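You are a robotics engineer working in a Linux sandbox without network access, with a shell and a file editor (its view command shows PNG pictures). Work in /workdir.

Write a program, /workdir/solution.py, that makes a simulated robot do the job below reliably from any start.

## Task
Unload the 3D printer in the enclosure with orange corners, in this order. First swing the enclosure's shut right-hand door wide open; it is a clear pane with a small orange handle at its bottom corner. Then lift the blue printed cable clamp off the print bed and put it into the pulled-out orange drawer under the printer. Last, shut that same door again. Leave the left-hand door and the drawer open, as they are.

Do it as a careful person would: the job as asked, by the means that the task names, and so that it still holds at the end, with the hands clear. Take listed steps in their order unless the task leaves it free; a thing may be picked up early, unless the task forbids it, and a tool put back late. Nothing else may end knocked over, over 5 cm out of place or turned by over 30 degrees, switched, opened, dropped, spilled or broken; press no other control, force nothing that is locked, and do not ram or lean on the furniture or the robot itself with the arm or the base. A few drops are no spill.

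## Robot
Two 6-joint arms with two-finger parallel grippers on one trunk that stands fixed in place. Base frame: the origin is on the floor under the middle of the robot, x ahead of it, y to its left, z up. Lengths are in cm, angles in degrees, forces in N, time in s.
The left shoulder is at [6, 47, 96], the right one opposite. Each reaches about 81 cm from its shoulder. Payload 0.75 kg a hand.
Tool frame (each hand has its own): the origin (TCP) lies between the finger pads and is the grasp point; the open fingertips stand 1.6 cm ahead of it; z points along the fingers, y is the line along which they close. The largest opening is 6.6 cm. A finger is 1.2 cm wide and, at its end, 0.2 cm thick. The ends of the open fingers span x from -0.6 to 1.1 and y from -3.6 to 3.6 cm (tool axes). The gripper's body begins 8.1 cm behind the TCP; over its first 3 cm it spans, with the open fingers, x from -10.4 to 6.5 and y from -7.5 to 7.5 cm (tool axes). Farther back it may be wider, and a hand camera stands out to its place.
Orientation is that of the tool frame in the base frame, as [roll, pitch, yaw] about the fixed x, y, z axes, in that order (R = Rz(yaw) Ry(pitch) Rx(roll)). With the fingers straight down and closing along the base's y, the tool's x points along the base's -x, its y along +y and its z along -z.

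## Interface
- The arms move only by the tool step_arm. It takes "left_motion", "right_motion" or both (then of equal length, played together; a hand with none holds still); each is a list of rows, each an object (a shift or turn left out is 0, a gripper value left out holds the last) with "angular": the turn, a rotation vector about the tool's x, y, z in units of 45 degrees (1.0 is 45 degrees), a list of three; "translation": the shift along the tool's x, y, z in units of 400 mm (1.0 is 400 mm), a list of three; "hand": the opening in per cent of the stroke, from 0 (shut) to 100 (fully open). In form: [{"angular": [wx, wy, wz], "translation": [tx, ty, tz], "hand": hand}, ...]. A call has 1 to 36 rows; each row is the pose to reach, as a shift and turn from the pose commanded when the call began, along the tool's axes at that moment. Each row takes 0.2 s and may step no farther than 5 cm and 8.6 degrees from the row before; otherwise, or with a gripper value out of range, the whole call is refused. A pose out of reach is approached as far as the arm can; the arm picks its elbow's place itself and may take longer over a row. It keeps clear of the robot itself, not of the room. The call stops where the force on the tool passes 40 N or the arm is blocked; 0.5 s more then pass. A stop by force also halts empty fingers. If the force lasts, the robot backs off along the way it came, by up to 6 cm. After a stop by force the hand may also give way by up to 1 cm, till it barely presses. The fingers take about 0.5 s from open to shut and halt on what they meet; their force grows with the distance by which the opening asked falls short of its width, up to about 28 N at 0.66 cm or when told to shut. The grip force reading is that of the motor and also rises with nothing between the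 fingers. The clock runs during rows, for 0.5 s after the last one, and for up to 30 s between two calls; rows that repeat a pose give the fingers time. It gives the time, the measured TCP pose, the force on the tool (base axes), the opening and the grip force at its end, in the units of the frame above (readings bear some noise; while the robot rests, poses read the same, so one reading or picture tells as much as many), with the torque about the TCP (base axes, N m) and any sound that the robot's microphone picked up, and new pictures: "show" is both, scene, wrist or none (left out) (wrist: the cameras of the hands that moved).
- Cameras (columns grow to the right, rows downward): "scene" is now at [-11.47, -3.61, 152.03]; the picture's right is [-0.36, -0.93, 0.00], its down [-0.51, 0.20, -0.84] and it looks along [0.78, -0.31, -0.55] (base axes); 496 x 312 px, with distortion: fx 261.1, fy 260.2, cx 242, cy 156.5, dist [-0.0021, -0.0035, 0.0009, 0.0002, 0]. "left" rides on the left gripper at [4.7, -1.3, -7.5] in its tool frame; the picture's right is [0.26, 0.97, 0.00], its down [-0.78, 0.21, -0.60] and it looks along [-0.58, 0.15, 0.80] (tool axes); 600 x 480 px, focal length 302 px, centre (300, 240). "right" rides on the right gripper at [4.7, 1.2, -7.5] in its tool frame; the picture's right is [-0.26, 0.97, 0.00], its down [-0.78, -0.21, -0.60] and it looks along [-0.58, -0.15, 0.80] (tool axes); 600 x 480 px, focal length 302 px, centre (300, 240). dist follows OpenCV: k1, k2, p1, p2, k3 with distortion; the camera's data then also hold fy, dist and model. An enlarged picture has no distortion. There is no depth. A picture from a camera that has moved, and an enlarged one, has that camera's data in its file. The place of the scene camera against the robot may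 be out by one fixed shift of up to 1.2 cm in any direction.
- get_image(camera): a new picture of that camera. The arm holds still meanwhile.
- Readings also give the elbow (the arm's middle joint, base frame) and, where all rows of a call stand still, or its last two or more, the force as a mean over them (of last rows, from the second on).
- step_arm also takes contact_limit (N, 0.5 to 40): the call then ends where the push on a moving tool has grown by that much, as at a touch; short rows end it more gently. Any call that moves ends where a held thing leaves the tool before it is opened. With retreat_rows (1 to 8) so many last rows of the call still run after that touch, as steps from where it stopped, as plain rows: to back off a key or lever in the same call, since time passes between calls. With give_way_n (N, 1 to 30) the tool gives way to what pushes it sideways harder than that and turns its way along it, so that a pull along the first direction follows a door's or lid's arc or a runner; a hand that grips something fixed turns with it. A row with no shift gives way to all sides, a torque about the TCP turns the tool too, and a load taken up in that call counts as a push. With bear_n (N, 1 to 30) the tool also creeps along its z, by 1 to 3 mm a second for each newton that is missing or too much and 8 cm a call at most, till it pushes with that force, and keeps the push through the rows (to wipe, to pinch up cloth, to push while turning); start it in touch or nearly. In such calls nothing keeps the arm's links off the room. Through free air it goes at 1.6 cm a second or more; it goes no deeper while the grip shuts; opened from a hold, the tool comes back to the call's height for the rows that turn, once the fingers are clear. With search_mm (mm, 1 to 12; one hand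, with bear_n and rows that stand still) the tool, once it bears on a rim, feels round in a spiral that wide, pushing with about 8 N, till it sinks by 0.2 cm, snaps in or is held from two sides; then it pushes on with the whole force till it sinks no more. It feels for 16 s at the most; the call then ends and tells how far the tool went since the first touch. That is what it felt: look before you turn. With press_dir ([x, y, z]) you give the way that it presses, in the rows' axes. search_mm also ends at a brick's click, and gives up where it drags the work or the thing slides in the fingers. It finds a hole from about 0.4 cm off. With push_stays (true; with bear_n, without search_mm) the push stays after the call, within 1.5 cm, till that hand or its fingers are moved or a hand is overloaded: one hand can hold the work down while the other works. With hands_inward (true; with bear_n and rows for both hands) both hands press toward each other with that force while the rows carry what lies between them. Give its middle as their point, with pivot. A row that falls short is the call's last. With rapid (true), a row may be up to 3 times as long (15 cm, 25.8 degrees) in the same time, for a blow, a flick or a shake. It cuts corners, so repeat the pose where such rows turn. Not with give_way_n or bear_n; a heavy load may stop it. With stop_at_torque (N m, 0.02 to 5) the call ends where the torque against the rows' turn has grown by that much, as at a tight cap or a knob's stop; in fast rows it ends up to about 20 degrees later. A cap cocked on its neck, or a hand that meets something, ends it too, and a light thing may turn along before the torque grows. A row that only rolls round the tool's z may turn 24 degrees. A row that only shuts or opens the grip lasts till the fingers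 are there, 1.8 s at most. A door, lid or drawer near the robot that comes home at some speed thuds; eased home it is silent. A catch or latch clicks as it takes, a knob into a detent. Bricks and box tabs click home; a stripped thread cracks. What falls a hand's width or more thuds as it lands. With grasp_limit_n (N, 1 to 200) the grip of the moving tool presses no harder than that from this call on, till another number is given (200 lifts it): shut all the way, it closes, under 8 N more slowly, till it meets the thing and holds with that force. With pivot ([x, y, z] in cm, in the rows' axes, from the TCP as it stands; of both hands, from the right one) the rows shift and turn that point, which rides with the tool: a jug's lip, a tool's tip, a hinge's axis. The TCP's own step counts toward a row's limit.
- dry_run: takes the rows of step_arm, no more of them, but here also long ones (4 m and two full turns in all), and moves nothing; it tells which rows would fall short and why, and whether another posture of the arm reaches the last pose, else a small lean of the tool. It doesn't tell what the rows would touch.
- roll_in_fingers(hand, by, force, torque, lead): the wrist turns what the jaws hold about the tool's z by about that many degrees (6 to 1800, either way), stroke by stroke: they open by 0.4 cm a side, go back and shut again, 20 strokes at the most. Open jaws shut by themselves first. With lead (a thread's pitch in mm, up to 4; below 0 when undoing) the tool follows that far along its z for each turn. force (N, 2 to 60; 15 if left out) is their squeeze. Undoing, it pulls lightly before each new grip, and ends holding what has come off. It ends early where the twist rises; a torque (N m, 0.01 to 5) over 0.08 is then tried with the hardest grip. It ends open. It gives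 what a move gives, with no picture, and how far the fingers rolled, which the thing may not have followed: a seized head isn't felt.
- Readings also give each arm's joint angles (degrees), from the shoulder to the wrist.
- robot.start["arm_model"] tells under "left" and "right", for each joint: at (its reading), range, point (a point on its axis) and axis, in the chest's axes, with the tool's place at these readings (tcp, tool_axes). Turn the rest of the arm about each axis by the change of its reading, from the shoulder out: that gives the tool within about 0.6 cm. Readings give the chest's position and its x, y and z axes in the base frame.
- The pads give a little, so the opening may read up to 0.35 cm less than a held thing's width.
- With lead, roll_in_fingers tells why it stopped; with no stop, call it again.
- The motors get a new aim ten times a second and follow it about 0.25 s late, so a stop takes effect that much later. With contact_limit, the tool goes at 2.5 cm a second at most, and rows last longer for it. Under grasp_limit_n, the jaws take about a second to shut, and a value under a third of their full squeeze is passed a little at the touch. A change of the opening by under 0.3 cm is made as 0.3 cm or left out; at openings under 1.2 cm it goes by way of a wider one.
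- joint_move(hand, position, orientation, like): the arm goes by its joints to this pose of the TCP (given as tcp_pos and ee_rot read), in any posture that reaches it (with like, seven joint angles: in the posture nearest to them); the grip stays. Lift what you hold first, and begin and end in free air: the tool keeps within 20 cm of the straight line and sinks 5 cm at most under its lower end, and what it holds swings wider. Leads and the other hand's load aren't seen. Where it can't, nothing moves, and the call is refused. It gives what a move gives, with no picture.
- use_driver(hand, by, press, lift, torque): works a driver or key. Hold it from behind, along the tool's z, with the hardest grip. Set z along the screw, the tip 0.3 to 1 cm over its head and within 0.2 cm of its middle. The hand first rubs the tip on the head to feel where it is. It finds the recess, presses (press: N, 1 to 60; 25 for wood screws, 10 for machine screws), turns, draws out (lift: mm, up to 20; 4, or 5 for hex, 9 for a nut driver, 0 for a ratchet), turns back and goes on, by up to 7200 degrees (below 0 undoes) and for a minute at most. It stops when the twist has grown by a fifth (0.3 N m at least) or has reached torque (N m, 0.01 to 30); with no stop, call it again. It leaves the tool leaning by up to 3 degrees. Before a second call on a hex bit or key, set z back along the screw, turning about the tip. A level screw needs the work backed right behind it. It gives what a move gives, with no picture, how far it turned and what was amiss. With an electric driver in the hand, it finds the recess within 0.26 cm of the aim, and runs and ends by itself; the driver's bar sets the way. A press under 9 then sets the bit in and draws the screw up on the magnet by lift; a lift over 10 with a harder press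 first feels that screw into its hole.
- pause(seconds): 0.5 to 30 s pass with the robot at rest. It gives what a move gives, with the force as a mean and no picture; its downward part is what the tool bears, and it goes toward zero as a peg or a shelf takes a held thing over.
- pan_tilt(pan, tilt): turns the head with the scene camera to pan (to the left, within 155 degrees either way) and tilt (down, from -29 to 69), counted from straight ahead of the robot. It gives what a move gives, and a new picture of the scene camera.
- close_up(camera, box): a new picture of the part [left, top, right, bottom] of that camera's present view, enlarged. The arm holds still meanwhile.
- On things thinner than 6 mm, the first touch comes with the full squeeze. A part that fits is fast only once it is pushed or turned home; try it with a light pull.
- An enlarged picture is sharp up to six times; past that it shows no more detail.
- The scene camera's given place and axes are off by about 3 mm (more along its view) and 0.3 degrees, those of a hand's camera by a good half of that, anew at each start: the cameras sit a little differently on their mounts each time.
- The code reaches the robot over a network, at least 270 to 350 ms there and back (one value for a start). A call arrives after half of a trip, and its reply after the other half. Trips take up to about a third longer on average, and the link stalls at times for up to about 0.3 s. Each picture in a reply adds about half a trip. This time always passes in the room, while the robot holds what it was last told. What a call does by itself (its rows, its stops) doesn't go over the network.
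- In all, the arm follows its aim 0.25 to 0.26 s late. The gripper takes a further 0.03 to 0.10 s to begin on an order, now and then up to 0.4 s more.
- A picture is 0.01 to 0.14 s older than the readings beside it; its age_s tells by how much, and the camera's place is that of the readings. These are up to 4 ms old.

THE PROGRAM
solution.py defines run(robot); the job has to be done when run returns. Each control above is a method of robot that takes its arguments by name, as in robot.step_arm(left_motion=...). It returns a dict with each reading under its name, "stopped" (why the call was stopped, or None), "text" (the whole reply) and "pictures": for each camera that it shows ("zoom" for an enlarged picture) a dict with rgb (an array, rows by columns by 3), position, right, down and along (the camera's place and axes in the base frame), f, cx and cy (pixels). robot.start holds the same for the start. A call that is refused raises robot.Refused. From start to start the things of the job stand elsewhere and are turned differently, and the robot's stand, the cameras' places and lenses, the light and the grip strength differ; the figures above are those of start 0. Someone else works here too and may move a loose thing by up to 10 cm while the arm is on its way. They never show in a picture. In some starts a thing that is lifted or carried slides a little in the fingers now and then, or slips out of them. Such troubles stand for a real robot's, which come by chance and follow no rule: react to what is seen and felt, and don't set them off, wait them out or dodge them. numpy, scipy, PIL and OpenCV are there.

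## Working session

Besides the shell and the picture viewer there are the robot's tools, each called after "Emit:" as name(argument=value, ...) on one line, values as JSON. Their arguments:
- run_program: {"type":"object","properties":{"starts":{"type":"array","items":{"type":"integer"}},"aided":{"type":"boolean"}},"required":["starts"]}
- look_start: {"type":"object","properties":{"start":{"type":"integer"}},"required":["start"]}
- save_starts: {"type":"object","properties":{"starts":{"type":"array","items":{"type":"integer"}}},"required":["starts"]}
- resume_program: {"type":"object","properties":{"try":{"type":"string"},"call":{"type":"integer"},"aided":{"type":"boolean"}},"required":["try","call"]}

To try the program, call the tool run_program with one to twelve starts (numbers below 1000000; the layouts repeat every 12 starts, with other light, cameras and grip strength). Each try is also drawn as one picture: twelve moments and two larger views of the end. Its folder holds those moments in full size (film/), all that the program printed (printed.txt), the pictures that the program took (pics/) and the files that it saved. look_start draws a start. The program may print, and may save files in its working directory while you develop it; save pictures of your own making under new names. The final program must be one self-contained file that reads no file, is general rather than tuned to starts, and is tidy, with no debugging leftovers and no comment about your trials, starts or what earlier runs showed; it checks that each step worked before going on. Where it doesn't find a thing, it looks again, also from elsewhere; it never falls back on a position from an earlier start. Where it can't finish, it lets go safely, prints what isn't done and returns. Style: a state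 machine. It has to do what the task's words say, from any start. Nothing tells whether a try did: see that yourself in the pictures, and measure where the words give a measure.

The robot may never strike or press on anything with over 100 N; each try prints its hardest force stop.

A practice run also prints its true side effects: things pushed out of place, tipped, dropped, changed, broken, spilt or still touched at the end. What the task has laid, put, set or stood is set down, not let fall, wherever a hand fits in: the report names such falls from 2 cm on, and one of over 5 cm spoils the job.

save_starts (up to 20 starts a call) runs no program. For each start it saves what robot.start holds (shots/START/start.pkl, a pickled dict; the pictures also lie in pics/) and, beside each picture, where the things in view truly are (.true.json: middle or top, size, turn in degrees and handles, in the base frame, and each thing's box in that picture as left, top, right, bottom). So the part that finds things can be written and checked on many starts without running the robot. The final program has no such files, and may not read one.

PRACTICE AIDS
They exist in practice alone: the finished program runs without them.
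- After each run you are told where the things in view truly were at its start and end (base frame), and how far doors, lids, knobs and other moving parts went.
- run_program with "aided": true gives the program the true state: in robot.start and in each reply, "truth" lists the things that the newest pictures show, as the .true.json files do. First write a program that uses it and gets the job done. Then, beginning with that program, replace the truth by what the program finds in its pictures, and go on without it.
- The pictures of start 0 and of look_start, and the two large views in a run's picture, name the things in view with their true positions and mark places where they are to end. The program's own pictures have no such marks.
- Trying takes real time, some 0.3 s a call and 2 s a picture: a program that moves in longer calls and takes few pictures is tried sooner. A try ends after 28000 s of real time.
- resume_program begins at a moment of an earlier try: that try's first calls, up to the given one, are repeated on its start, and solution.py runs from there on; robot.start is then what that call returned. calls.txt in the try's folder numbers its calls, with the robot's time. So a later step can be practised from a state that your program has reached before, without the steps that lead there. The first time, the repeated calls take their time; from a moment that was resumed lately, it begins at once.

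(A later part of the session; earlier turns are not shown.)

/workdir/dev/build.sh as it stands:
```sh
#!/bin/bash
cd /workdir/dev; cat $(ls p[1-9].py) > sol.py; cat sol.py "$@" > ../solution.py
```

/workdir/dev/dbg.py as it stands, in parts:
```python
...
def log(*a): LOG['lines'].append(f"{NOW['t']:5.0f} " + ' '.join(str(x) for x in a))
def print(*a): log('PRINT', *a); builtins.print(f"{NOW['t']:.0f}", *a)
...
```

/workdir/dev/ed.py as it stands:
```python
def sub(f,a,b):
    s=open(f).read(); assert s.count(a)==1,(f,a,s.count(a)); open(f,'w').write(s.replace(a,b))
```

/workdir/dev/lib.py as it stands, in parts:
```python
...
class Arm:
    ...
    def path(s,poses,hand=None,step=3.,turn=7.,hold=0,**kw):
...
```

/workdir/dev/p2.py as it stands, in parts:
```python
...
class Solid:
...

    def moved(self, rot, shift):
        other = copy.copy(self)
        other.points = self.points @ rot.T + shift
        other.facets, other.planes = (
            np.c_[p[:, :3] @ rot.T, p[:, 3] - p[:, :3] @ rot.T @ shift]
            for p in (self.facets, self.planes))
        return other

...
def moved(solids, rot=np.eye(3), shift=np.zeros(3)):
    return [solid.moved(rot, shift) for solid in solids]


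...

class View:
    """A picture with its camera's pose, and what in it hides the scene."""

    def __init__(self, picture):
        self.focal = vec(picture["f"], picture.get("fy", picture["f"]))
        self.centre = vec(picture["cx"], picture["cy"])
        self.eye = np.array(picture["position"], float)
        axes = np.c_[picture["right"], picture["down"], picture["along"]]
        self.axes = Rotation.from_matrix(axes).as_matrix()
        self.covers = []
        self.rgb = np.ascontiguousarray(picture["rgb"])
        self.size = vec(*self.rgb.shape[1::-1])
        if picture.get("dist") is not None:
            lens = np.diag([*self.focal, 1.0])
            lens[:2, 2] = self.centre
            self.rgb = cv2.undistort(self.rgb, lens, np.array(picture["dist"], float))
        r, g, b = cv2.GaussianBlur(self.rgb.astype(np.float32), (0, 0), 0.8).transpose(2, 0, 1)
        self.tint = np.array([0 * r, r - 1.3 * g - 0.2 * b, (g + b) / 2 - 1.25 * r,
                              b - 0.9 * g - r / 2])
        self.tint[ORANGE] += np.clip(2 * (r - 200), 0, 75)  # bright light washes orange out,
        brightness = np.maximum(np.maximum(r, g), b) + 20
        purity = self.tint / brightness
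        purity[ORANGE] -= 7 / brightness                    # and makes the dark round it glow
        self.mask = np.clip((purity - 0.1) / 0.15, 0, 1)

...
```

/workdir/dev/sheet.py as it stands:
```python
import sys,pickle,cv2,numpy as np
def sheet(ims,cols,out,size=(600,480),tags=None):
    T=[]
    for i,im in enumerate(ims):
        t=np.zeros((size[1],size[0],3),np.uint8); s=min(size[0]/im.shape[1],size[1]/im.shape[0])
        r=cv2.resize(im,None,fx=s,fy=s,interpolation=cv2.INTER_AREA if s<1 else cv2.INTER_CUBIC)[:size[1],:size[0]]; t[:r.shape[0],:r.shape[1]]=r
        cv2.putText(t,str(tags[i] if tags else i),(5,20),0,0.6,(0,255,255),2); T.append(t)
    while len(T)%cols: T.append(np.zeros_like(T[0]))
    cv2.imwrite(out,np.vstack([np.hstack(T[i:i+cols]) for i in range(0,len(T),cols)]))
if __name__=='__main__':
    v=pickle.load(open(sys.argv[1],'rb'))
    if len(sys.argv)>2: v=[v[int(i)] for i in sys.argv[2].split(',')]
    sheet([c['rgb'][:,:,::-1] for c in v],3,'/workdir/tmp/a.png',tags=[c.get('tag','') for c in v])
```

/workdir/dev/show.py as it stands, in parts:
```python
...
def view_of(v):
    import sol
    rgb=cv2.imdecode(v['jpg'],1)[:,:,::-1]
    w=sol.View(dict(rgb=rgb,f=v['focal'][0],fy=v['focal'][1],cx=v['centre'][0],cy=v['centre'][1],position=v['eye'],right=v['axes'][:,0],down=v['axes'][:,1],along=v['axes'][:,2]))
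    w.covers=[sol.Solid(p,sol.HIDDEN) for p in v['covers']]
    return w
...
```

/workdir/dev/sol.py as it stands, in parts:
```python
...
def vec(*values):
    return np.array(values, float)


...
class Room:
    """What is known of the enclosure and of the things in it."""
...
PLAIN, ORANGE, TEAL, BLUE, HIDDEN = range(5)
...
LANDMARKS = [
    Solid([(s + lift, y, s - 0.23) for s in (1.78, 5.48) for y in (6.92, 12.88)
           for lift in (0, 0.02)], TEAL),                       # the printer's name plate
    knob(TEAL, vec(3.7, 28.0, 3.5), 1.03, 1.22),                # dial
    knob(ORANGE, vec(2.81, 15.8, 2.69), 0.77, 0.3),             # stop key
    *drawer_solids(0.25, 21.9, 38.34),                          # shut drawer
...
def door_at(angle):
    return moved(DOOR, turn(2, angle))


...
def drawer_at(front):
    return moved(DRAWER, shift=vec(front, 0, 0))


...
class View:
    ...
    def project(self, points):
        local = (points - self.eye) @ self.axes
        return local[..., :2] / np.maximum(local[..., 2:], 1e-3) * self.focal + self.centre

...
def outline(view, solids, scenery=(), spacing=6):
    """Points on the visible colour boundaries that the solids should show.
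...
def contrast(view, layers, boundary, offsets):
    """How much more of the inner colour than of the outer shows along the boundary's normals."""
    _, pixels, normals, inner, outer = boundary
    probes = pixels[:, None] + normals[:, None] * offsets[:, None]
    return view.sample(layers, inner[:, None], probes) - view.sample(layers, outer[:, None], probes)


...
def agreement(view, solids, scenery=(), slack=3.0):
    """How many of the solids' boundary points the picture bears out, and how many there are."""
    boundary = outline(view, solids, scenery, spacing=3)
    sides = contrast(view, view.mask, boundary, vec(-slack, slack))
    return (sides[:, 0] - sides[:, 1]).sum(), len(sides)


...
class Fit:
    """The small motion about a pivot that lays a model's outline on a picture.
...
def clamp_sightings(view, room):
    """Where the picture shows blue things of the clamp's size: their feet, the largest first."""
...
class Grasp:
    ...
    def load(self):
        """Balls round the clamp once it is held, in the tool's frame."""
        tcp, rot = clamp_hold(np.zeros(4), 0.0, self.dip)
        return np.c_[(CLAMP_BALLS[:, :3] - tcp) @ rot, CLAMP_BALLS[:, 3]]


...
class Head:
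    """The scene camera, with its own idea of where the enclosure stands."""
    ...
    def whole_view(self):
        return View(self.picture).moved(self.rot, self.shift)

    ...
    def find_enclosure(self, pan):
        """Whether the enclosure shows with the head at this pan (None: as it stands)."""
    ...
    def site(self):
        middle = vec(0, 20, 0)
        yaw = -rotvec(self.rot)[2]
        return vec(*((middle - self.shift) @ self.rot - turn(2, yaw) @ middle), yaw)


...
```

View /workdir/tmp/a.png

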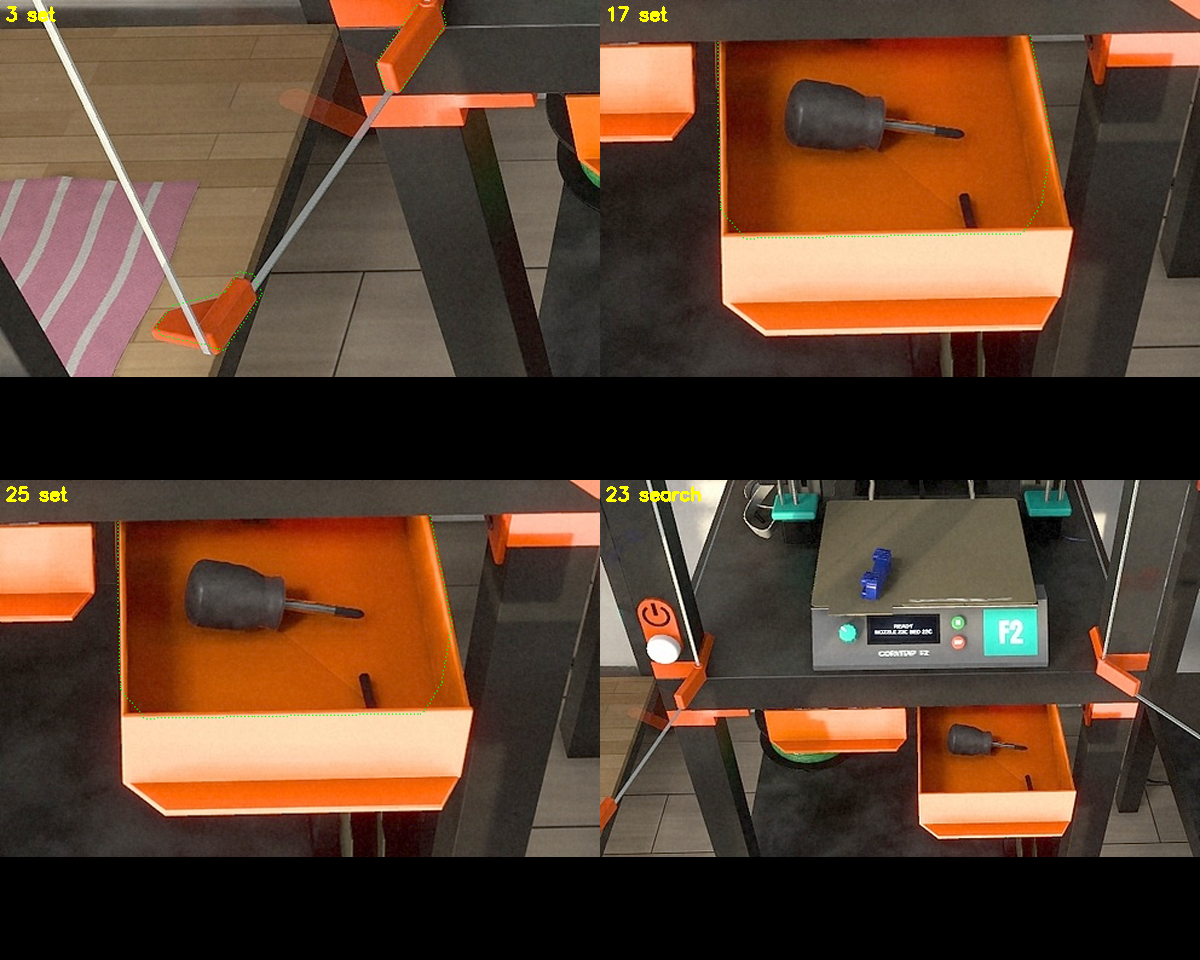

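```bash
cd /workdir/dev; cat > v1.py <<'EOF'
from show import *
import sol
from sol import *
V=load('25:36')['views']; w=view_of(V[17])
print(w.rgb.shape)
h,wd=w.rgb.shape[:2]; c=int(wd*.5)
for r in range(int(h*.55),h,4): print(r,w.rgb[r,c],w.tint[1,r,c].round(),w.mask[1,r,c].round(2))
S=np.arange(-17,-6,.5)
print([(s,*np.round(agreement(w,drawer_at(s),LANDMARKS,4.0))) for s in S])
cv2.imwrite('../tmp/a.png',np.hstack([w.rgb[:,:,::-1],cv2.cvtColor((w.mask[1]*255).astype(np.uint8),cv2.COLOR_GRAY2BGR)]))
EOF
python v1.py | sed 's/np.float64//g'; cat c3.py c4.py c5.py | head -80; ls ../shots | wc -l; ls ../runs | wc -l
```

```text
(312, 496, 3)
171 [182  62   2] 101.0 1.0
175 [179  59   0] 102.0 1.0
179 [181  58   1] 104.0 1.0
183 [186  63   6] 104.0 1.0
187 [180  59   2] 104.0 1.0
191 [218  89  23] 125.0 1.0
195 [252 209 156] 26.0 0.0
199 [255 211 162] 23.0 0.0
203 [253 207 155] 25.0 0.0
207 [255 209 160] 25.0 0.0
211 [252 209 158] 24.0 0.0
215 [255 212 161] 21.0 0.0
219 [255 205 158] 30.0 0.0
223 [251 197 151] 39.0 0.12
227 [254 197 152] 43.0 0.2
231 [255 194 150] 48.0 0.32
235 [250 178 128] 68.0 0.83
239 [254 167 114] 88.0 1.0
243 [254 156  95] 108.0 1.0
247 [238 114  54] 147.0 1.0
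251 [229  68   0] 199.0 1.0
255 [246  72   3] 226.0 1.0
259 [255  81   6] 225.0 1.0
263 [255  83  15] 219.0 1.0
267 [250  87  22] 207.0 1.0
271 [255 207 156] 54.0 0.48
275 [137  93  68] -4.0 0.0
279 [53 20 15] 25.0 1.0
283 [41 17 15] 15.0 0.19
287 [37 17 16] 11.0 0.0
291 [32 17 14] 7.0 0.0
295 [29 15 12] 6.0 0.0
299 [33 19 18] 4.0 0.0
303 [29 19 17] 1.0 0.0
307 [33 22 20] 0.0 0.0
311 [35 25 23] -2.0 0.0
[((-17.0), (82.0), (171.0)), ((-16.5), (82.0), (174.0)), ((-16.0), (82.0), (176.0)), ((-15.5), (83.0), (179.0)), ((-15.0), (85.0), (238.0)), ((-14.5), (89.0), (256.0)), ((-14.0), (97.0), (252.0)), ((-13.5), (107.0), (248.0)), ((-13.0), (57.0), (244.0)), ((-12.5), (118.0), (242.0)), ((-12.0), (85.0), (238.0)), ((-11.5), (84.0), (233.0)), ((-11.0), (79.0), (229.0)), ((-10.5), (77.0), (225.0)), ((-10.0), (52.0), (220.0)), ((-9.5), (31.0), (216.0)), ((-9.0), (63.0), (211.0)), ((-8.5), (79.0), (206.0)), ((-8.0), (83.0), (202.0)), ((-7.5), (79.0), (197.0)), ((-7.0), (77.0), (191.0)), ((-6.5), (146.0), (188.0))]
import pickle,cv2,numpy as np,glob,json
from sol import *
from multiprocessing import Pool
np.set_printoptions(precision=2,suppress=True)
PIV={0:(54.4,-19.6),1:(49.4,10.4),2:(49.4,-19.6),3:(49.4,-19.6),5:(49.4,-19.6),4:(44.4,5.4),9:(44.4,5.4),10:(44.4,5.4),6:(49.4,-14.6),7:(49.4,-9.6),8:(44.4,-24.6),11:(44.4,-24.6)}
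class R: pass
def one(n):
    r=R(); r.start=pickle.load(open(f'../shots/{n}/start.pkl','rb')); h=Head(r); ok=h.find_enclosure(None)
    V=h.whole_view(); f=Fit(V,LANDMARKS,vec(0,20,0),(1.5,1.5,1,.3,.3,3),search=False)
    im=cv2.GaussianBlur(V.rgb.astype(np.float32),(0,0),.8); br=im.max(2)+20; T=V.tint/br
    def at(p,c):
        px=V.project(np.array(p,float)); return round(float(np.median(V.sample(T,c,px))),2)
    o=at([(0.2,y,-7.5) for y in range(24,37)],ORANGE); t=at([(s,y,s-.23) for s in (2.2,5) for y in (7.4,12.4,10)],TEAL)
    room=Room(h.site()); s=clamp_sightings(V,room)
    return f"{n} {ok} err {(h.site()[:2]-PIV[n%12]).round(1)} sup {f.support} {f.share:.2f} mean {im.mean((0,1)).round()} orange {o} teal {t} blue max {T[BLUE].max():.2f} n {len(s)} {[x.round().tolist() for x in s]}"
if __name__=='__main__':
    for l in Pool(2).map(one,range(100,140)): print(l)
import sys,glob,pickle,cv2,numpy as np
from sol import *
from show import view_of
from sheet import sheet
ims=[];tags=[]
for f in sorted(sum((glob.glob(f'../runs/{p}/log.pkl') for p in sys.argv[1:]),[])):
    L=pickle.load(open(f,'rb')); ls=L['lines']
    k=next((i for i,l in enumerate(ls) if '== PICK_CLAMP' in l),None)
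    if k is None: continue
    w=ls[k-1].split(); V=view_of(L['views'][int(w[2])]); front=float(w[3]); B=drawer_contents(V,front)
    im=(255*(V.rgb[:,:,::-1]/255.)**.7).astype(np.uint8).copy()
    for b in B:
        p=V.project(b[:3]); cv2.circle(im,tuple(p.round().astype(int).tolist()),int(b[3]*V.focal[0]/np.linalg.norm(b[:3]-V.eye)),(0,255,0),1)
    ims.append(im); tags.append(f[8:-8]+f' n={len(B)} big={(B[:,3]>.6).sum()}')
n=len(ims); sheet(ims,2 if n<3 else 4 if n<13 else 6,'../tmp/a.png',size=(496,312) if n<3 else (330,208) if n<13 else (260,164),tags=tags)
import sys,glob,pickle,cv2,numpy as np
from sol import *
from show import view_of
np.set_printoptions(precision=0,suppress=True,linewidth=200)
for f in sorted(sum((glob.glob(f'../runs/{p}/log.pkl') for p in sys.argv[1:]),[])):
    L=pickle.load(open(f,'rb')); ls=L['lines']
    k=next((i for i,l in enumerate(ls) if '== PICK_CLAMP' in l),None)
    w=ls[k-1].split(); V=view_of(L['views'][int(w[2])])
    px=V.project(np.array([(-12.8,y,-7.5) for y in range(6,19)])).round().astype(int)
    S=np.arange(-17,-6,.15); sc=np.array([agreement(V,drawer_at(s),LANDMARKS,4) for s in S])
    good=np.abs(S+12.8)<1
    print(f[8:-8],w[3],'face',np.median(V.rgb[px[:,1],px[:,0]],0),'mask %.2f'%V.mask[ORANGE,px[:,1],px[:,0]].mean(),'true',sc[good][sc[good,0].argmax()],'other',sc[~good][sc[~good,0].argmax()],S[~good][sc[~good,0].argmax()].round(1))
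52
49
```

View /workdir/tmp/a.png

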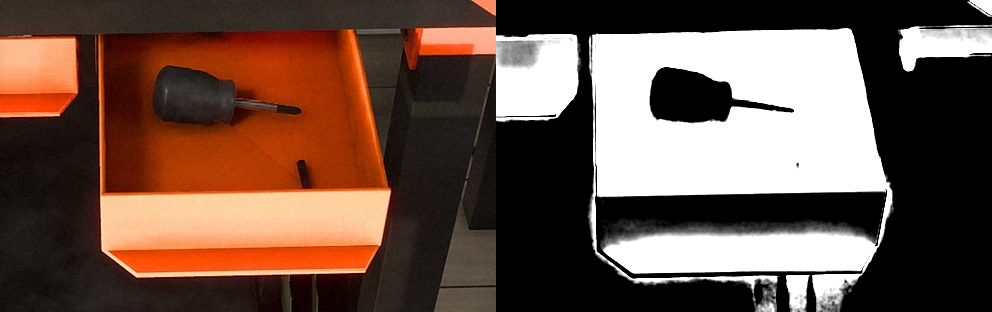

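Emit:
save_starts(starts=[140,141,142,143,144,145,146,147,148,149,150,151,152,153,154,155,156,157,158,159])

```text
shots/140: start.pkl, pics/000_scene.true.json, pics/000_right.true.json, pics/000_left.true.json
shots/141: start.pkl, pics/000_scene.true.json, pics/000_right.true.json, pics/000_left.true.json
shots/142: start.pkl, pics/000_scene.true.json, pics/000_right.true.json, pics/000_left.true.json
shots/143: start.pkl, pics/000_scene.true.json, pics/000_right.true.json, pics/000_left.true.json
shots/144: start.pkl, pics/000_scene.true.json, pics/000_right.true.json, pics/000_left.true.json
shots/145: start.pkl, pics/000_scene.true.json, pics/000_right.true.json, pics/000_left.true.json
shots/146: start.pkl, pics/000_scene.true.json, pics/000_right.true.json, pics/000_left.true.json
shots/147: start.pkl, pics/000_scene.true.json, pics/000_right.true.json, pics/000_left.true.json
shots/148: start.pkl, pics/000_scene.true.json, pics/000_right.true.json, pics/000_left.true.json
shots/149: start.pkl, pics/000_scene.true.json, pics/000_right.true.json, pics/000_left.true.json
start 150: the simulator could not run this start; take another
shots/151: start.pkl, pics/000_scene.true.json, pics/000_right.true.json, pics/000_left.true.json
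shots/152: start.pkl, pics/000_scene.true.json, pics/000_right.true.json, pics/000_left.true.json
shots/153: start.pkl, pics/000_scene.true.json, pics/000_right.true.json, pics/000_left.true.json
shots/154: start.pkl, pics/000_scene.true.json, pics/000_right.true.json, pics/000_left.true.json
shots/155: start.pkl, pics/000_scene.true.json, pics/000_right.true.json, pics/000_left.true.json
shots/156: start.pkl, pics/000_scene.true.json, pics/000_right.true.json, pics/000_left.true.json
shots/157: start.pkl, pics/000_scene.true.json, pics/000_right.true.json, pics/000_left.true.json
shots/158: start.pkl, pics/000_scene.true.json, pics/000_right.true.json, pics/000_left.true.json
shots/159: start.pkl, pics/000_scene.true.json, pics/000_right.true.json, pics/000_left.true.json
```

Emit:
save_starts(starts=[160,161,162,163,164,165,166,167,168,169,170,171,172,173,174,175,176,177,178,179])

```text
shots/160: start.pkl, pics/000_scene.true.json, pics/000_right.true.json, pics/000_left.true.json
shots/161: start.pkl, pics/000_scene.true.json, pics/000_right.true.json, pics/000_left.true.json
shots/162: start.pkl, pics/000_scene.true.json, pics/000_right.true.json, pics/000_left.true.json
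shots/163: start.pkl, pics/000_scene.true.json, pics/000_right.true.json, pics/000_left.true.json
shots/164: start.pkl, pics/000_scene.true.json, pics/000_right.true.json, pics/000_left.true.json
shots/165: start.pkl, pics/000_scene.true.json, pics/000_right.true.json, pics/000_left.true.json
shots/166: start.pkl, pics/000_scene.true.json, pics/000_right.true.json, pics/000_left.true.json
shots/167: start.pkl, pics/000_scene.true.json, pics/000_right.true.json, pics/000_left.true.json
shots/168: start.pkl, pics/000_scene.true.json, pics/000_right.true.json, pics/000_left.true.json
shots/169: start.pkl, pics/000_scene.true.json, pics/000_right.true.json, pics/000_left.true.json
shots/170: start.pkl, pics/000_scene.true.json, pics/000_right.true.json, pics/000_left.true.json
shots/171: start.pkl, pics/000_scene.true.json, pics/000_right.true.json, pics/000_left.true.json
shots/172: start.pkl, pics/000_scene.true.json, pics/000_right.true.json, pics/000_left.true.json
shots/173: start.pkl, pics/000_scene.true.json, pics/000_right.true.json, pics/000_left.true.json
shots/174: start.pkl, pics/000_scene.true.json, pics/000_right.true.json, pics/000_left.true.json
shots/175: start.pkl, pics/000_scene.true.json, pics/000_right.true.json, pics/000_left.true.json
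shots/176: start.pkl, pics/000_scene.true.json, pics/000_right.true.json, pics/000_left.true.json
shots/177: start.pkl, pics/000_scene.true.json, pics/000_right.true.json, pics/000_left.true.json
shots/178: start.pkl, pics/000_scene.true.json, pics/000_right.true.json, pics/000_left.true.json
shots/179: start.pkl, pics/000_scene.true.json, pics/000_right.true.json, pics/000_left.true.json
```

Emit:
save_starts(starts=[180,181,182,183,184,185,186,187,188,189,190,191,192,193,194,195,196,197,198,199])

```text
shots/180: start.pkl, pics/000_scene.true.json, pics/000_right.true.json, pics/000_left.true.json
shots/181: start.pkl, pics/000_scene.true.json, pics/000_right.true.json, pics/000_left.true.json
shots/182: start.pkl, pics/000_scene.true.json, pics/000_right.true.json, pics/000_left.true.json
shots/183: start.pkl, pics/000_scene.true.json, pics/000_right.true.json, pics/000_left.true.json
shots/184: start.pkl, pics/000_scene.true.json, pics/000_right.true.json, pics/000_left.true.json
shots/185: start.pkl, pics/000_scene.true.json, pics/000_right.true.json, pics/000_left.true.json
shots/186: start.pkl, pics/000_scene.true.json, pics/000_right.true.json, pics/000_left.true.json
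shots/187: start.pkl, pics/000_scene.true.json, pics/000_right.true.json, pics/000_left.true.json
shots/188: start.pkl, pics/000_scene.true.json, pics/000_right.true.json, pics/000_left.true.json
shots/189: start.pkl, pics/000_scene.true.json, pics/000_right.true.json, pics/000_left.true.json
shots/190: start.pkl, pics/000_scene.true.json, pics/000_right.true.json, pics/000_left.true.json
shots/191: start.pkl, pics/000_scene.true.json, pics/000_right.true.json, pics/000_left.true.json
shots/192: start.pkl, pics/000_scene.true.json, pics/000_right.true.json, pics/000_left.true.json
shots/193: start.pkl, pics/000_scene.true.json, pics/000_right.true.json, pics/000_left.true.json
shots/194: start.pkl, pics/000_scene.true.json, pics/000_right.true.json, pics/000_left.true.json
shots/195: start.pkl, pics/000_scene.true.json, pics/000_right.true.json, pics/000_left.true.json
shots/196: start.pkl, pics/000_scene.true.json, pics/000_right.true.json, pics/000_left.true.json
shots/197: start.pkl, pics/000_scene.true.json, pics/000_right.true.json, pics/000_left.true.json
shots/198: start.pkl, pics/000_scene.true.json, pics/000_right.true.json, pics/000_left.true.json
shots/199: start.pkl, pics/000_scene.true.json, pics/000_right.true.json, pics/000_left.true.json
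```

```bash
cd /workdir/dev; cat > v2.py <<'EOF'
import pickle,cv2,numpy as np,glob,os
from sol import *
from multiprocessing import Pool
np.set_printoptions(precision=2,suppress=True)
PIV={0:(54.4,-19.6),1:(49.4,10.4),2:(49.4,-19.6),3:(49.4,-19.6),5:(49.4,-19.6),4:(44.4,5.4),9:(44.4,5.4),10:(44.4,5.4),6:(49.4,-14.6),7:(49.4,-9.6),8:(44.4,-24.6),11:(44.4,-24.6)}
class R: pass
def one(n):
    r=R(); r.start=pickle.load(open(f'../shots/{n}/start.pkl','rb')); h=Head(r); ok=h.find_enclosure(None)
    V=h.whole_view(); f=Fit(V,LANDMARKS,vec(0,20,0),(1.5,1.5,1,.3,.3,3),search=False)
    def col(p):
        px=np.clip(V.project(np.array(p,float)).round().astype(int),0,(V.size-1).astype(int)); return np.median(V.rgb[px[:,1],px[:,0]],0).astype(int)
    s=clamp_sightings(V,Room(h.site()))
    return dict(n=n,ok=ok,err=(h.site()[:2]-PIV[n%12]).round(1),sup=f.support,share=f.share,face=col([(-12.8,y,-7) for y in range(6,19)]),floor=col([(x,y,-9.9) for x in (-6,-5) for y in range(6,19)]),mean=V.rgb.mean((0,1)).round(),s=len(s),rgb=V.rgb,mask=V.mask[1])
if __name__=='__main__':
    N=sorted(int(x) for x in os.listdir('../shots') if os.path.exists(f'../shots/{x}/start.pkl'))
    res=Pool(2).map(one,N); pickle.dump(res,open('../tmp/v2.pkl','wb'))
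    print(len(res),'ok',sum(r['ok'] for r in res),'max err',np.abs([r['err'] for r in res]).max(0),'sup',np.percentile([r['sup'] for r in res],[0,5,50]),'share',np.percentile([r['share'] for r in res],[0,5,50]))
    for r in sorted(res,key=lambda r:-r['face'][1])[:14]+sorted(res,key=lambda r:r['face'][0])[:5]+[r for r in res if not r['ok'] or np.abs(r['err']).max()>2 or r['s']!=1]: print(r['n'],r['ok'],r['err'],r['sup'],round(r['share'],2),'face',r['face'],'floor',r['floor'],'mean',r['mean'],r['s'])
EOF
time python v2.py
```

```text
111 ok 111 max err [1.8 1.6] sup [46. 57. 64.] share [0.57 0.7  0.76]
176 True [-0.2  0.3] 65 0.76 face [255 150  85] floor [141  45   0] mean [93. 84. 75.] 1
7 True [ 1. -0.] 63 0.74 face [255 149  66] floor [129  36   1] mean [101.  91.  78.] 0
103 True [ 0.  -0.5] 50 0.62 face [254 144  87] floor [111  31   0] mean [86. 76. 64.] 0
170 True [0.1 0.9] 58 0.69 face [255 141  71] floor [152  49   1] mean [105.  95.  84.] 1
134 True [0.4 1.3] 67 0.76 face [249 140  79] floor [131  42   1] mean [100.  94.  86.] 1
138 True [ 0.3 -0.3] 59 0.74 face [255 136  71] floor [144  39   0] mean [92. 81. 73.] 1
123 True [ 1.8 -0.9] 67 0.77 face [255 130  59] floor [141  45   0] mean [90. 84. 75.] 1
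108 True [1.7 0.7] 66 0.77 face [250 129  67] floor [117  35   0] mean [80. 70. 60.] 1
127 True [1.8 0.6] 69 0.77 face [231 125  69] floor [91 26  0] mean [69. 61. 54.] 0
186 True [ 1.  -0.7] 74 0.81 face [253 125  57] floor [125  37   0] mean [87. 78. 69.] 1
156 True [ 0.3 -0.1] 65 0.76 face [239 124  58] floor [125  42   1] mean [78. 75. 66.] 1
139 True [1.3 0.6] 67 0.76 face [249 123  60] floor [139  43   1] mean [87. 77. 66.] 1
107 True [0.8 0.6] 86 0.93 face [255 122  53] floor [125  37   0] mean [84. 71. 62.] 1
0 True [ 1.5 -0.3] 74 0.79 face [254 121  58] floor [124  36   0] mean [86. 75. 64.] 1
117 True [ 0.3 -0.3] 60 0.74 face [172  62   1] floor [106  33   1] mean [74. 68. 63.] 1
145 True [ 0.8 -0.3] 59 0.74 face [182  65   1] floor [104  32   0] mean [69. 61. 52.] 1
124 True [ 0.6 -0.9] 67 0.75 face [187  87  37] floor [83 23  0] mean [63. 56. 48.] 1
153 True [1.7 0.8] 60 0.74 face [190  66   1] floor [88 25  0] mean [73. 66. 61.] 1
189 True [ 0.7 -0.5] 60 0.74 face [192  68   1] floor [85 24  1] mean [60. 52. 45.] 1
4 True [ 0.4 -0.5] 63 0.74 face [246 100  32] floor [106  30   0] mean [83. 72. 62.] 0
7 True [ 1. -0.] 63 0.74 face [255 149  66] floor [129  36   1] mean [101.  91.  78.] 0
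103 True [ 0.  -0.5] 50 0.62 face [254 144  87] floor [111  31   0] mean [86. 76. 64.] 0
115 True [ 0.8 -0.5] 59 0.76 face [232  84   1] floor [102  30   0] mean [73. 64. 57.] 0
122 True [0.3 0.1] 53 0.62 face [255 108  26] floor [115  33   0] mean [75. 68. 62.] 0
127 True [1.8 0.6] 69 0.77 face [231 125  69] floor [91 26  0] mean [69. 61. 54.] 0
132 True [-0.8  0.1] 65 0.76 face [222  87  20] floor [96 25  1] mean [64. 54. 45.] 0
151 True [ 1.3 -0.5] 68 0.76 face [253  95   1] floor [117  36   0] mean [83. 74. 67.] 0
163 True [1.3 0.4] 65 0.75 face [239 115  55] floor [107  30   1] mean [78. 67. 56.] 0
175 True [0.1 0. ] 51 0.59 face [251 101  22] floor [84 23  0] mean [80. 69. 62.] 0
179 True [1.7 0.2] 60 0.75 face [207  69   0] floor [106  28   0] mean [71. 60. 51.] 0
199 True [0.6 0.4] 59 0.75 face [255 112  37] floor [112  32   1] mean [82. 72. 62.] 0
real	0m46.952s
user	1m31.368s
sys	0m0.741s
```

```bash
cd /workdir/dev; cat > v3.py <<'EOF'
import glob,pickle,sys,cv2,numpy as np
import sol
from sol import *
from show import view_of
from multiprocessing import Pool
np.set_printoptions(precision=2,suppress=True,linewidth=200)
def remask(w,slope,top,const,glow,sig,start=200):
    r,g,b=cv2.GaussianBlur(w.rgb.astype(np.float32),(0,0),.8).transpose(2,0,1)
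    glare=np.clip(slope*(r-start),0,top)
    t=r-1.3*g-.2*b+glare; w.tint[ORANGE]=t
    halo=cv2.GaussianBlur(glare*np.clip(t/40,0,1),(0,0),sig)
    w.mask[ORANGE]=np.clip(((t-const-glow*halo)/(np.maximum(np.maximum(r,g),b)+20)-.1)/.15,0,1)
P=[(2,75,7,0,5),(2.5,130,7,0,5),(2.5,130,7,.2,6),(2.5,130,7,.3,6),(2.5,130,4,.3,10),(2.8,150,7,.25,8),(2.5,130,0,.3,10),(2.5,130,7,.3,10)]
def one(f):
    L=pickle.load(open(f,'rb')); ls=L['lines']
    k=next((i for i,l in enumerate(ls) if '== PULL_DOOR' in l),None)
    w=view_of(L['views'][int([l for l in ls[:k] if 'setting' in l][-2].split()[2])])
    S=np.arange(-17,-6,.3); B=[outline(w,drawer_at(s),LANDMARKS,3) for s in S]; good=np.abs(S+12.8)<1.2; o=[]
    for p in P:
        remask(w,*p); sc=np.array([np.diff(-contrast(w,w.mask,b,vec(-4,4))).sum() for b in B]); j=sc.argmax()
        o.append((S[j],sc[good].max()/len(B[np.abs(S+12.8).argmin()][0]),sc[good].max()/sc[~good].max()))
    # hand views with landmarks
    h=[]
    for i,l in enumerate(ls[:-1]):
        if ' fit ' in l and 'calib' in ls[i+1] and 'REJ' not in ls[i+1]:
            w=view_of(L['views'][int(l.split()[2])]); b=outline(w,LANDMARKS+drawer_at(-12.85),door_at(0),3); 
            if len(b[0])<30: continue
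            row=[]
            for p in P: remask(w,*p); row.append(np.diff(-contrast(w,w.mask,b,vec(-3,3))).mean())
            h.append(row)
    return f[8:-8],np.array(o),np.array(h)
if __name__=='__main__':
    F=sorted(sum((glob.glob(f'../runs/{p}/log.pkl') for p in sys.argv[1:]),[]))
    R=Pool(2).map(one,F)
    O=np.array([r[1] for r in R]); H=np.concatenate([r[2] for r in R])
    for k,p in enumerate(P): print(p,'front',np.percentile(O[:,k,0],[0,50,100]),'ratio',np.percentile(O[:,k,1],[0,10,50]),'margin',np.percentile(O[:,k,2],[0,10,50]),'hand',np.percentile(H[:,k],[0,5,25,50]))
    for r in sorted(R,key=lambda r:r[1][0,2])[:6]: print(r[0],r[1][:,0],r[1][:,2])
EOF
time python v3.py '01[789]*' '02[345]*'
```

```text
(2, 75, 7, 0, 5) front [-13.1 -12.8  -6.8] ratio [0.49 0.73 0.89] margin [0.8  1.54 1.71] hand [0.28 0.48 0.8  0.87]
(2.5, 130, 7, 0, 5) front [-13.1 -12.8 -12.5] ratio [0.65 0.74 0.9 ] margin [1.4  1.54 1.72] hand [0.29 0.48 0.8  0.87]
(2.5, 130, 7, 0.2, 6) front [-13.1 -12.8 -12.5] ratio [0.66 0.73 0.92] margin [1.39 1.53 1.75] hand [0.29 0.48 0.82 0.88]
(2.5, 130, 7, 0.3, 6) front [-13.1 -12.8 -12.5] ratio [0.66 0.74 0.92] margin [1.3  1.53 1.75] hand [0.29 0.48 0.83 0.88]
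(2.5, 130, 4, 0.3, 10) front [-13.1 -12.8 -12.5] ratio [0.65 0.71 0.91] margin [1.34 1.52 1.76] hand [0.3  0.49 0.83 0.87]
(2.8, 150, 7, 0.25, 8) front [-13.1 -12.8 -12.5] ratio [0.7  0.77 0.93] margin [1.42 1.58 1.76] hand [0.3  0.48 0.84 0.88]
(2.5, 130, 0, 0.3, 10) front [-13.1 -12.8 -12.5] ratio [0.52 0.62 0.86] margin [1.36 1.41 1.76] hand [0.27 0.49 0.77 0.86]
(2.5, 130, 7, 0.3, 10) front [-13.1 -12.8 -12.5] ratio [0.7  0.79 0.93] margin [1.39 1.57 1.75] hand [0.29 0.48 0.84 0.89]
025_start36 [ -6.8 -12.5 -12.5 -12.5 -12.5 -12.5 -12.5 -12.5] [0.8  1.4  1.52 1.3  1.52 1.62 1.55 1.46]
019_start12 [-13.1 -13.1 -12.5 -12.5 -12.5 -12.5 -12.5 -12.5] [1.46 1.46 1.43 1.53 1.54 1.59 1.38 1.65]
025_start38 [-13.1 -13.1 -12.8 -12.8 -13.1 -12.8 -13.1 -12.8] [1.47 1.45 1.39 1.36 1.34 1.42 1.39 1.39]
019_start18 [-13.1 -13.1 -12.8 -12.8 -12.8 -12.8 -12.8 -12.8] [1.56 1.56 1.6  1.66 1.69 1.71 1.43 1.74]
024_start29 [-13.1 -13.1 -13.1 -13.1 -13.1 -13.1 -13.1 -13.1] [1.57 1.56 1.53 1.51 1.47 1.53 1.36 1.55]
019_start11 [-12.8 -12.8 -12.8 -12.8 -12.8 -12.8 -12.8 -12.8] [1.6  1.61 1.6  1.59 1.62 1.6  1.6  1.6 ]
real	0m6.693s
user	0m11.948s
sys	0m0.286s
```

```bash
cd /workdir/dev; cat > v4.py <<'EOF'
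from v3 import *
from show import load
rows=[]
for run,idx in (('25:36',17),('25:36',19),('24:29',4),('19:12',4),('25:38',4)):
    w=view_of(load(run)['views'][idx]); row=[w.rgb[:,:,::-1]]
    for p in [(2,75,7,0,5),(2.8,150,7,.25,8),(2.8,150,7,.3,12)]:
        remask(w,*p); row.append(cv2.cvtColor((w.mask[1]*255).astype(np.uint8),cv2.COLOR_GRAY2BGR))
    rows.append(np.hstack([cv2.resize(i,(350,220),interpolation=cv2.INTER_AREA) for i in row]))
cv2.imwrite('../tmp/a.png',np.vstack(rows))
EOF
python v4.py
```

```text
(no output)
```

View /workdir/tmp/a.png

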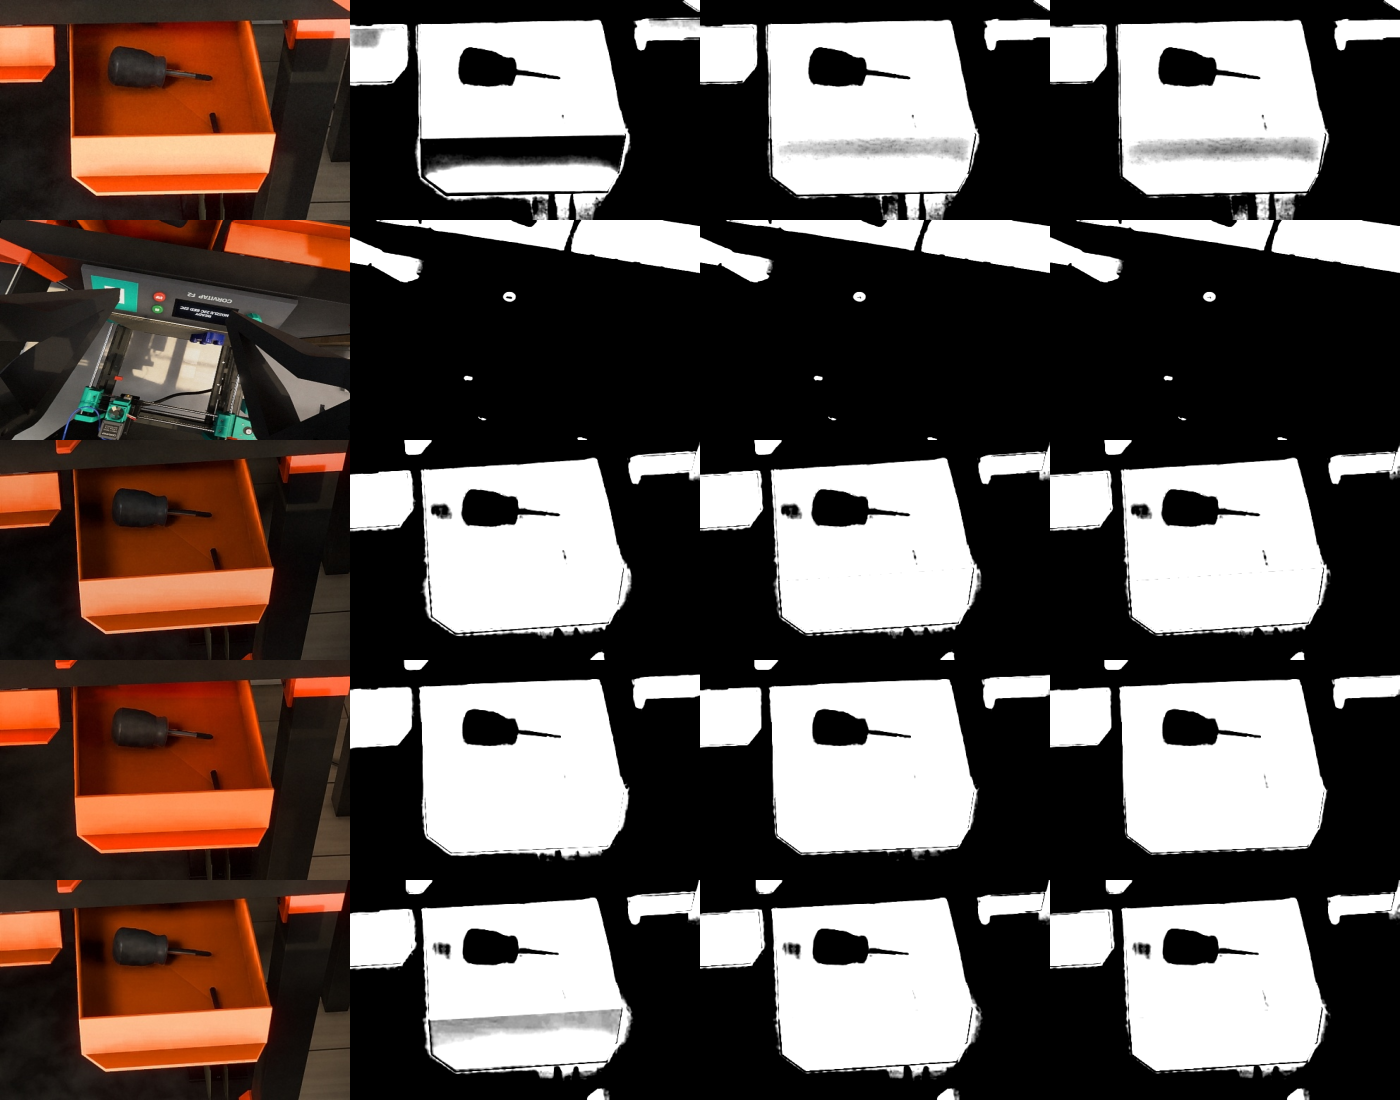

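```bash
cd /workdir/dev; python - <<'EOF'
s=open('v3.py').read()
a=s.index('def remask'); b=s.index('def one')
s=s[:a]+'''def remask(w,slope,top,const,k,size,wash):
    r,g,b=cv2.GaussianBlur(w.rgb.astype(np.float32),(0,0),.8).transpose(2,0,1)
    glare=np.clip(slope*(r-200),0,top)
    t=r-1.3*g-.2*b+glare; w.tint[ORANGE]=t
    near=cv2.dilate(np.where(t>40,r,0).astype(np.float32),np.ones((size,size)))
    m=np.clip(((t-const)/(np.maximum(np.maximum(np.maximum(r,g),b),k*near)+20)-.1)/.15,0,1)
    if wash: m=np.maximum(m,np.clip(np.minimum((r-235)/12,(r-b-45)/25),0,1))
    w.mask[ORANGE]=m
P=[(2,75,7,0,5,0),(2,75,7,0,5,1),(2,75,7,.6,21,1),(2.5,130,7,.6,21,1),(2.5,130,7,.8,21,1),(2.5,130,7,1,21,1),(2.5,130,7,1,13,1),(2.5,130,7,.8,31,1),(2.5,130,3,1,31,1)]
'''+s[b:]
open('v3.py','w').write(s)
s=open('v4.py').read().replace("[(2,75,7,0,5),(2.8,150,7,.25,8),(2.8,150,7,.3,12)]","[(2.5,130,7,.6,21,1),(2.5,130,7,.8,21,1),(2.5,130,7,1,21,1)]"); open('v4.py','w').write(s)
EOF
python v3.py '01[789]*' '02[345]*'; python v4.py
```

```text
(2, 75, 7, 0, 5, 0) front [-13.1 -12.8  -6.8] ratio [0.49 0.73 0.89] margin [0.8  1.54 1.71] hand [0.28 0.48 0.8  0.87]
(2, 75, 7, 0, 5, 1) front [-13.1 -12.8 -12.5] ratio [0.65 0.73 0.89] margin [1.39 1.54 1.71] hand [0.28 0.48 0.8  0.87]
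(2, 75, 7, 0.6, 21, 1) front [-12.8 -12.5 -12.5] ratio [0.81 0.89 0.93] margin [1.55 1.7  1.81] hand [0.29 0.48 0.85 0.9 ]
(2.5, 130, 7, 0.6, 21, 1) front [-12.8 -12.5 -12.5] ratio [0.85 0.9  0.94] margin [1.64 1.71 1.81] hand [0.3  0.49 0.85 0.9 ]
(2.5, 130, 7, 0.8, 21, 1) front [-12.8 -12.5 -12.5] ratio [0.87 0.92 0.94] margin [1.7  1.75 1.83] hand [0.29 0.48 0.85 0.9 ]
(2.5, 130, 7, 1, 21, 1) front [-12.8 -12.5 -12.5] ratio [0.91 0.92 0.94] margin [1.73 1.75 1.81] hand [0.27 0.46 0.84 0.89]
(2.5, 130, 7, 1, 13, 1) front [-12.8 -12.5 -12.5] ratio [0.9  0.91 0.94] margin [1.73 1.75 1.8 ] hand [0.28 0.46 0.85 0.89]
(2.5, 130, 7, 0.8, 31, 1) front [-12.8 -12.5 -12.5] ratio [0.87 0.92 0.94] margin [1.69 1.75 1.83] hand [0.28 0.48 0.85 0.9 ]
(2.5, 130, 3, 1, 31, 1) front [-12.8 -12.5 -12.5] ratio [0.89 0.92 0.94] margin [1.61 1.75 1.81] hand [0.28 0.48 0.84 0.89]
025_start36 [ -6.8 -12.5 -12.8 -12.8 -12.8 -12.8 -12.5 -12.8 -12.8] [0.8  1.39 1.66 1.65 1.75 1.81 1.8  1.83 1.83]
019_start12 [-13.1 -13.1 -12.5 -12.5 -12.5 -12.5 -12.5 -12.5 -12.5] [1.46 1.46 1.8  1.8  1.83 1.82 1.82 1.83 1.82]
025_start38 [-13.1 -13.1 -12.8 -12.8 -12.8 -12.5 -12.5 -12.8 -12.5] [1.47 1.47 1.55 1.64 1.7  1.75 1.73 1.69 1.61]
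019_start18 [-13.1 -13.1 -12.8 -12.8 -12.8 -12.5 -12.5 -12.8 -12.8] [1.56 1.56 1.74 1.73 1.81 1.78 1.78 1.81 1.78]
024_start29 [-13.1 -13.1 -12.8 -12.8 -12.8 -12.5 -12.5 -12.8 -12.8] [1.57 1.57 1.77 1.77 1.83 1.85 1.83 1.83 1.74]
019_start11 [-12.8 -12.8 -12.5 -12.5 -12.5 -12.5 -12.5 -12.5 -12.5] [1.6  1.6  1.7  1.7  1.75 1.77 1.77 1.75 1.76]
```

View /workdir/tmp/a.png

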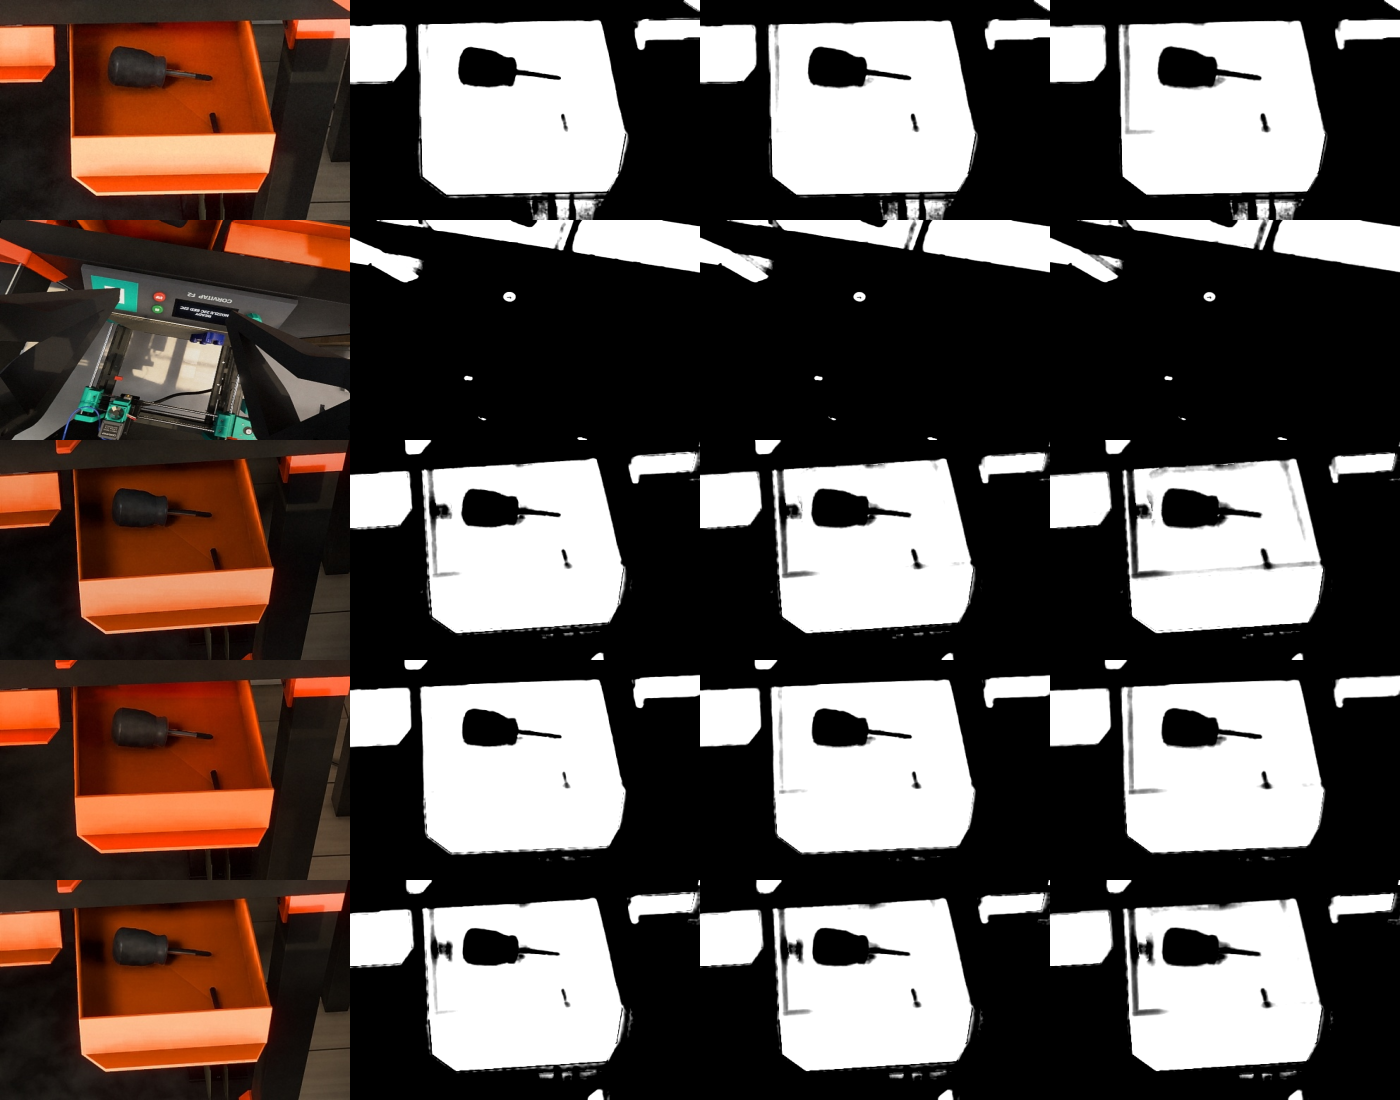

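```bash
cd /workdir/dev; python - <<'EOF'
from ed import sub
s=open('p2.py').read()
a=s.index("        r, g, b = cv2.GaussianBlur(self.rgb"); b=s.index("    def moved(self, rot, shift):\n        other = copy.copy(self)\n        other.eye")
s=s[:a]+"        self.tint, self.mask = colour_layers(self.rgb)\n\n"+s[b:]
s=s.replace('''class View:
''','''def colour_layers(rgb):
    """How strongly each pixel shows each colour, and how surely it has it (from 0 to 1).

    Bright light washes orange out, and makes the dark things round it glow.
    """
    r, g, b = cv2.GaussianBlur(rgb.astype(np.float32), (0, 0), 0.8).transpose(2, 0, 1)
    orange = r - 1.3 * g - 0.2 * b + np.clip(2.5 * (r - 200), 0, 130)
    tint = np.array([0 * r, orange, (g + b) / 2 - 1.25 * r, b - 0.9 * g - r / 2])
    brightness = np.maximum(np.maximum(r, g), b)
    glare = 0.7 * cv2.dilate(r * (orange > 40), np.ones((21, 21)))
    washed_out = np.minimum((r - 235) / 12, (r - b - 45) / 25)
    purity = tint / (brightness + 20)
    purity[ORANGE] = (orange - 7) / (np.maximum(brightness, glare) + 20)
    mask = (purity - 0.1) / 0.15
    mask[ORANGE] = np.maximum(mask[ORANGE], washed_out)
    return tint, np.clip(mask, 0, 1)


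class View:
''')
open('p2.py','w').write(s)
EOF
./build.sh dbg.py; python v2.py | head -4; python c4.py '01[89]*' '02[45]*'
```

```text
111 ok 111 max err [1.9 1.6] sup [42.  56.5 65. ] share [0.53 0.68 0.77]
176 True [0.  0.3] 59 0.69 face [255 151  87] floor [139  45   0] mean [93. 84. 75.] 1
7 True [ 1.2 -0. ] 76 0.89 face [255 150  69] floor [129  37   0] mean [101.  91.  78.] 0
103 True [ 0.3 -0.5] 49 0.62 face [253 146  89] floor [112  32   0] mean [86. 76. 64.] 0
```

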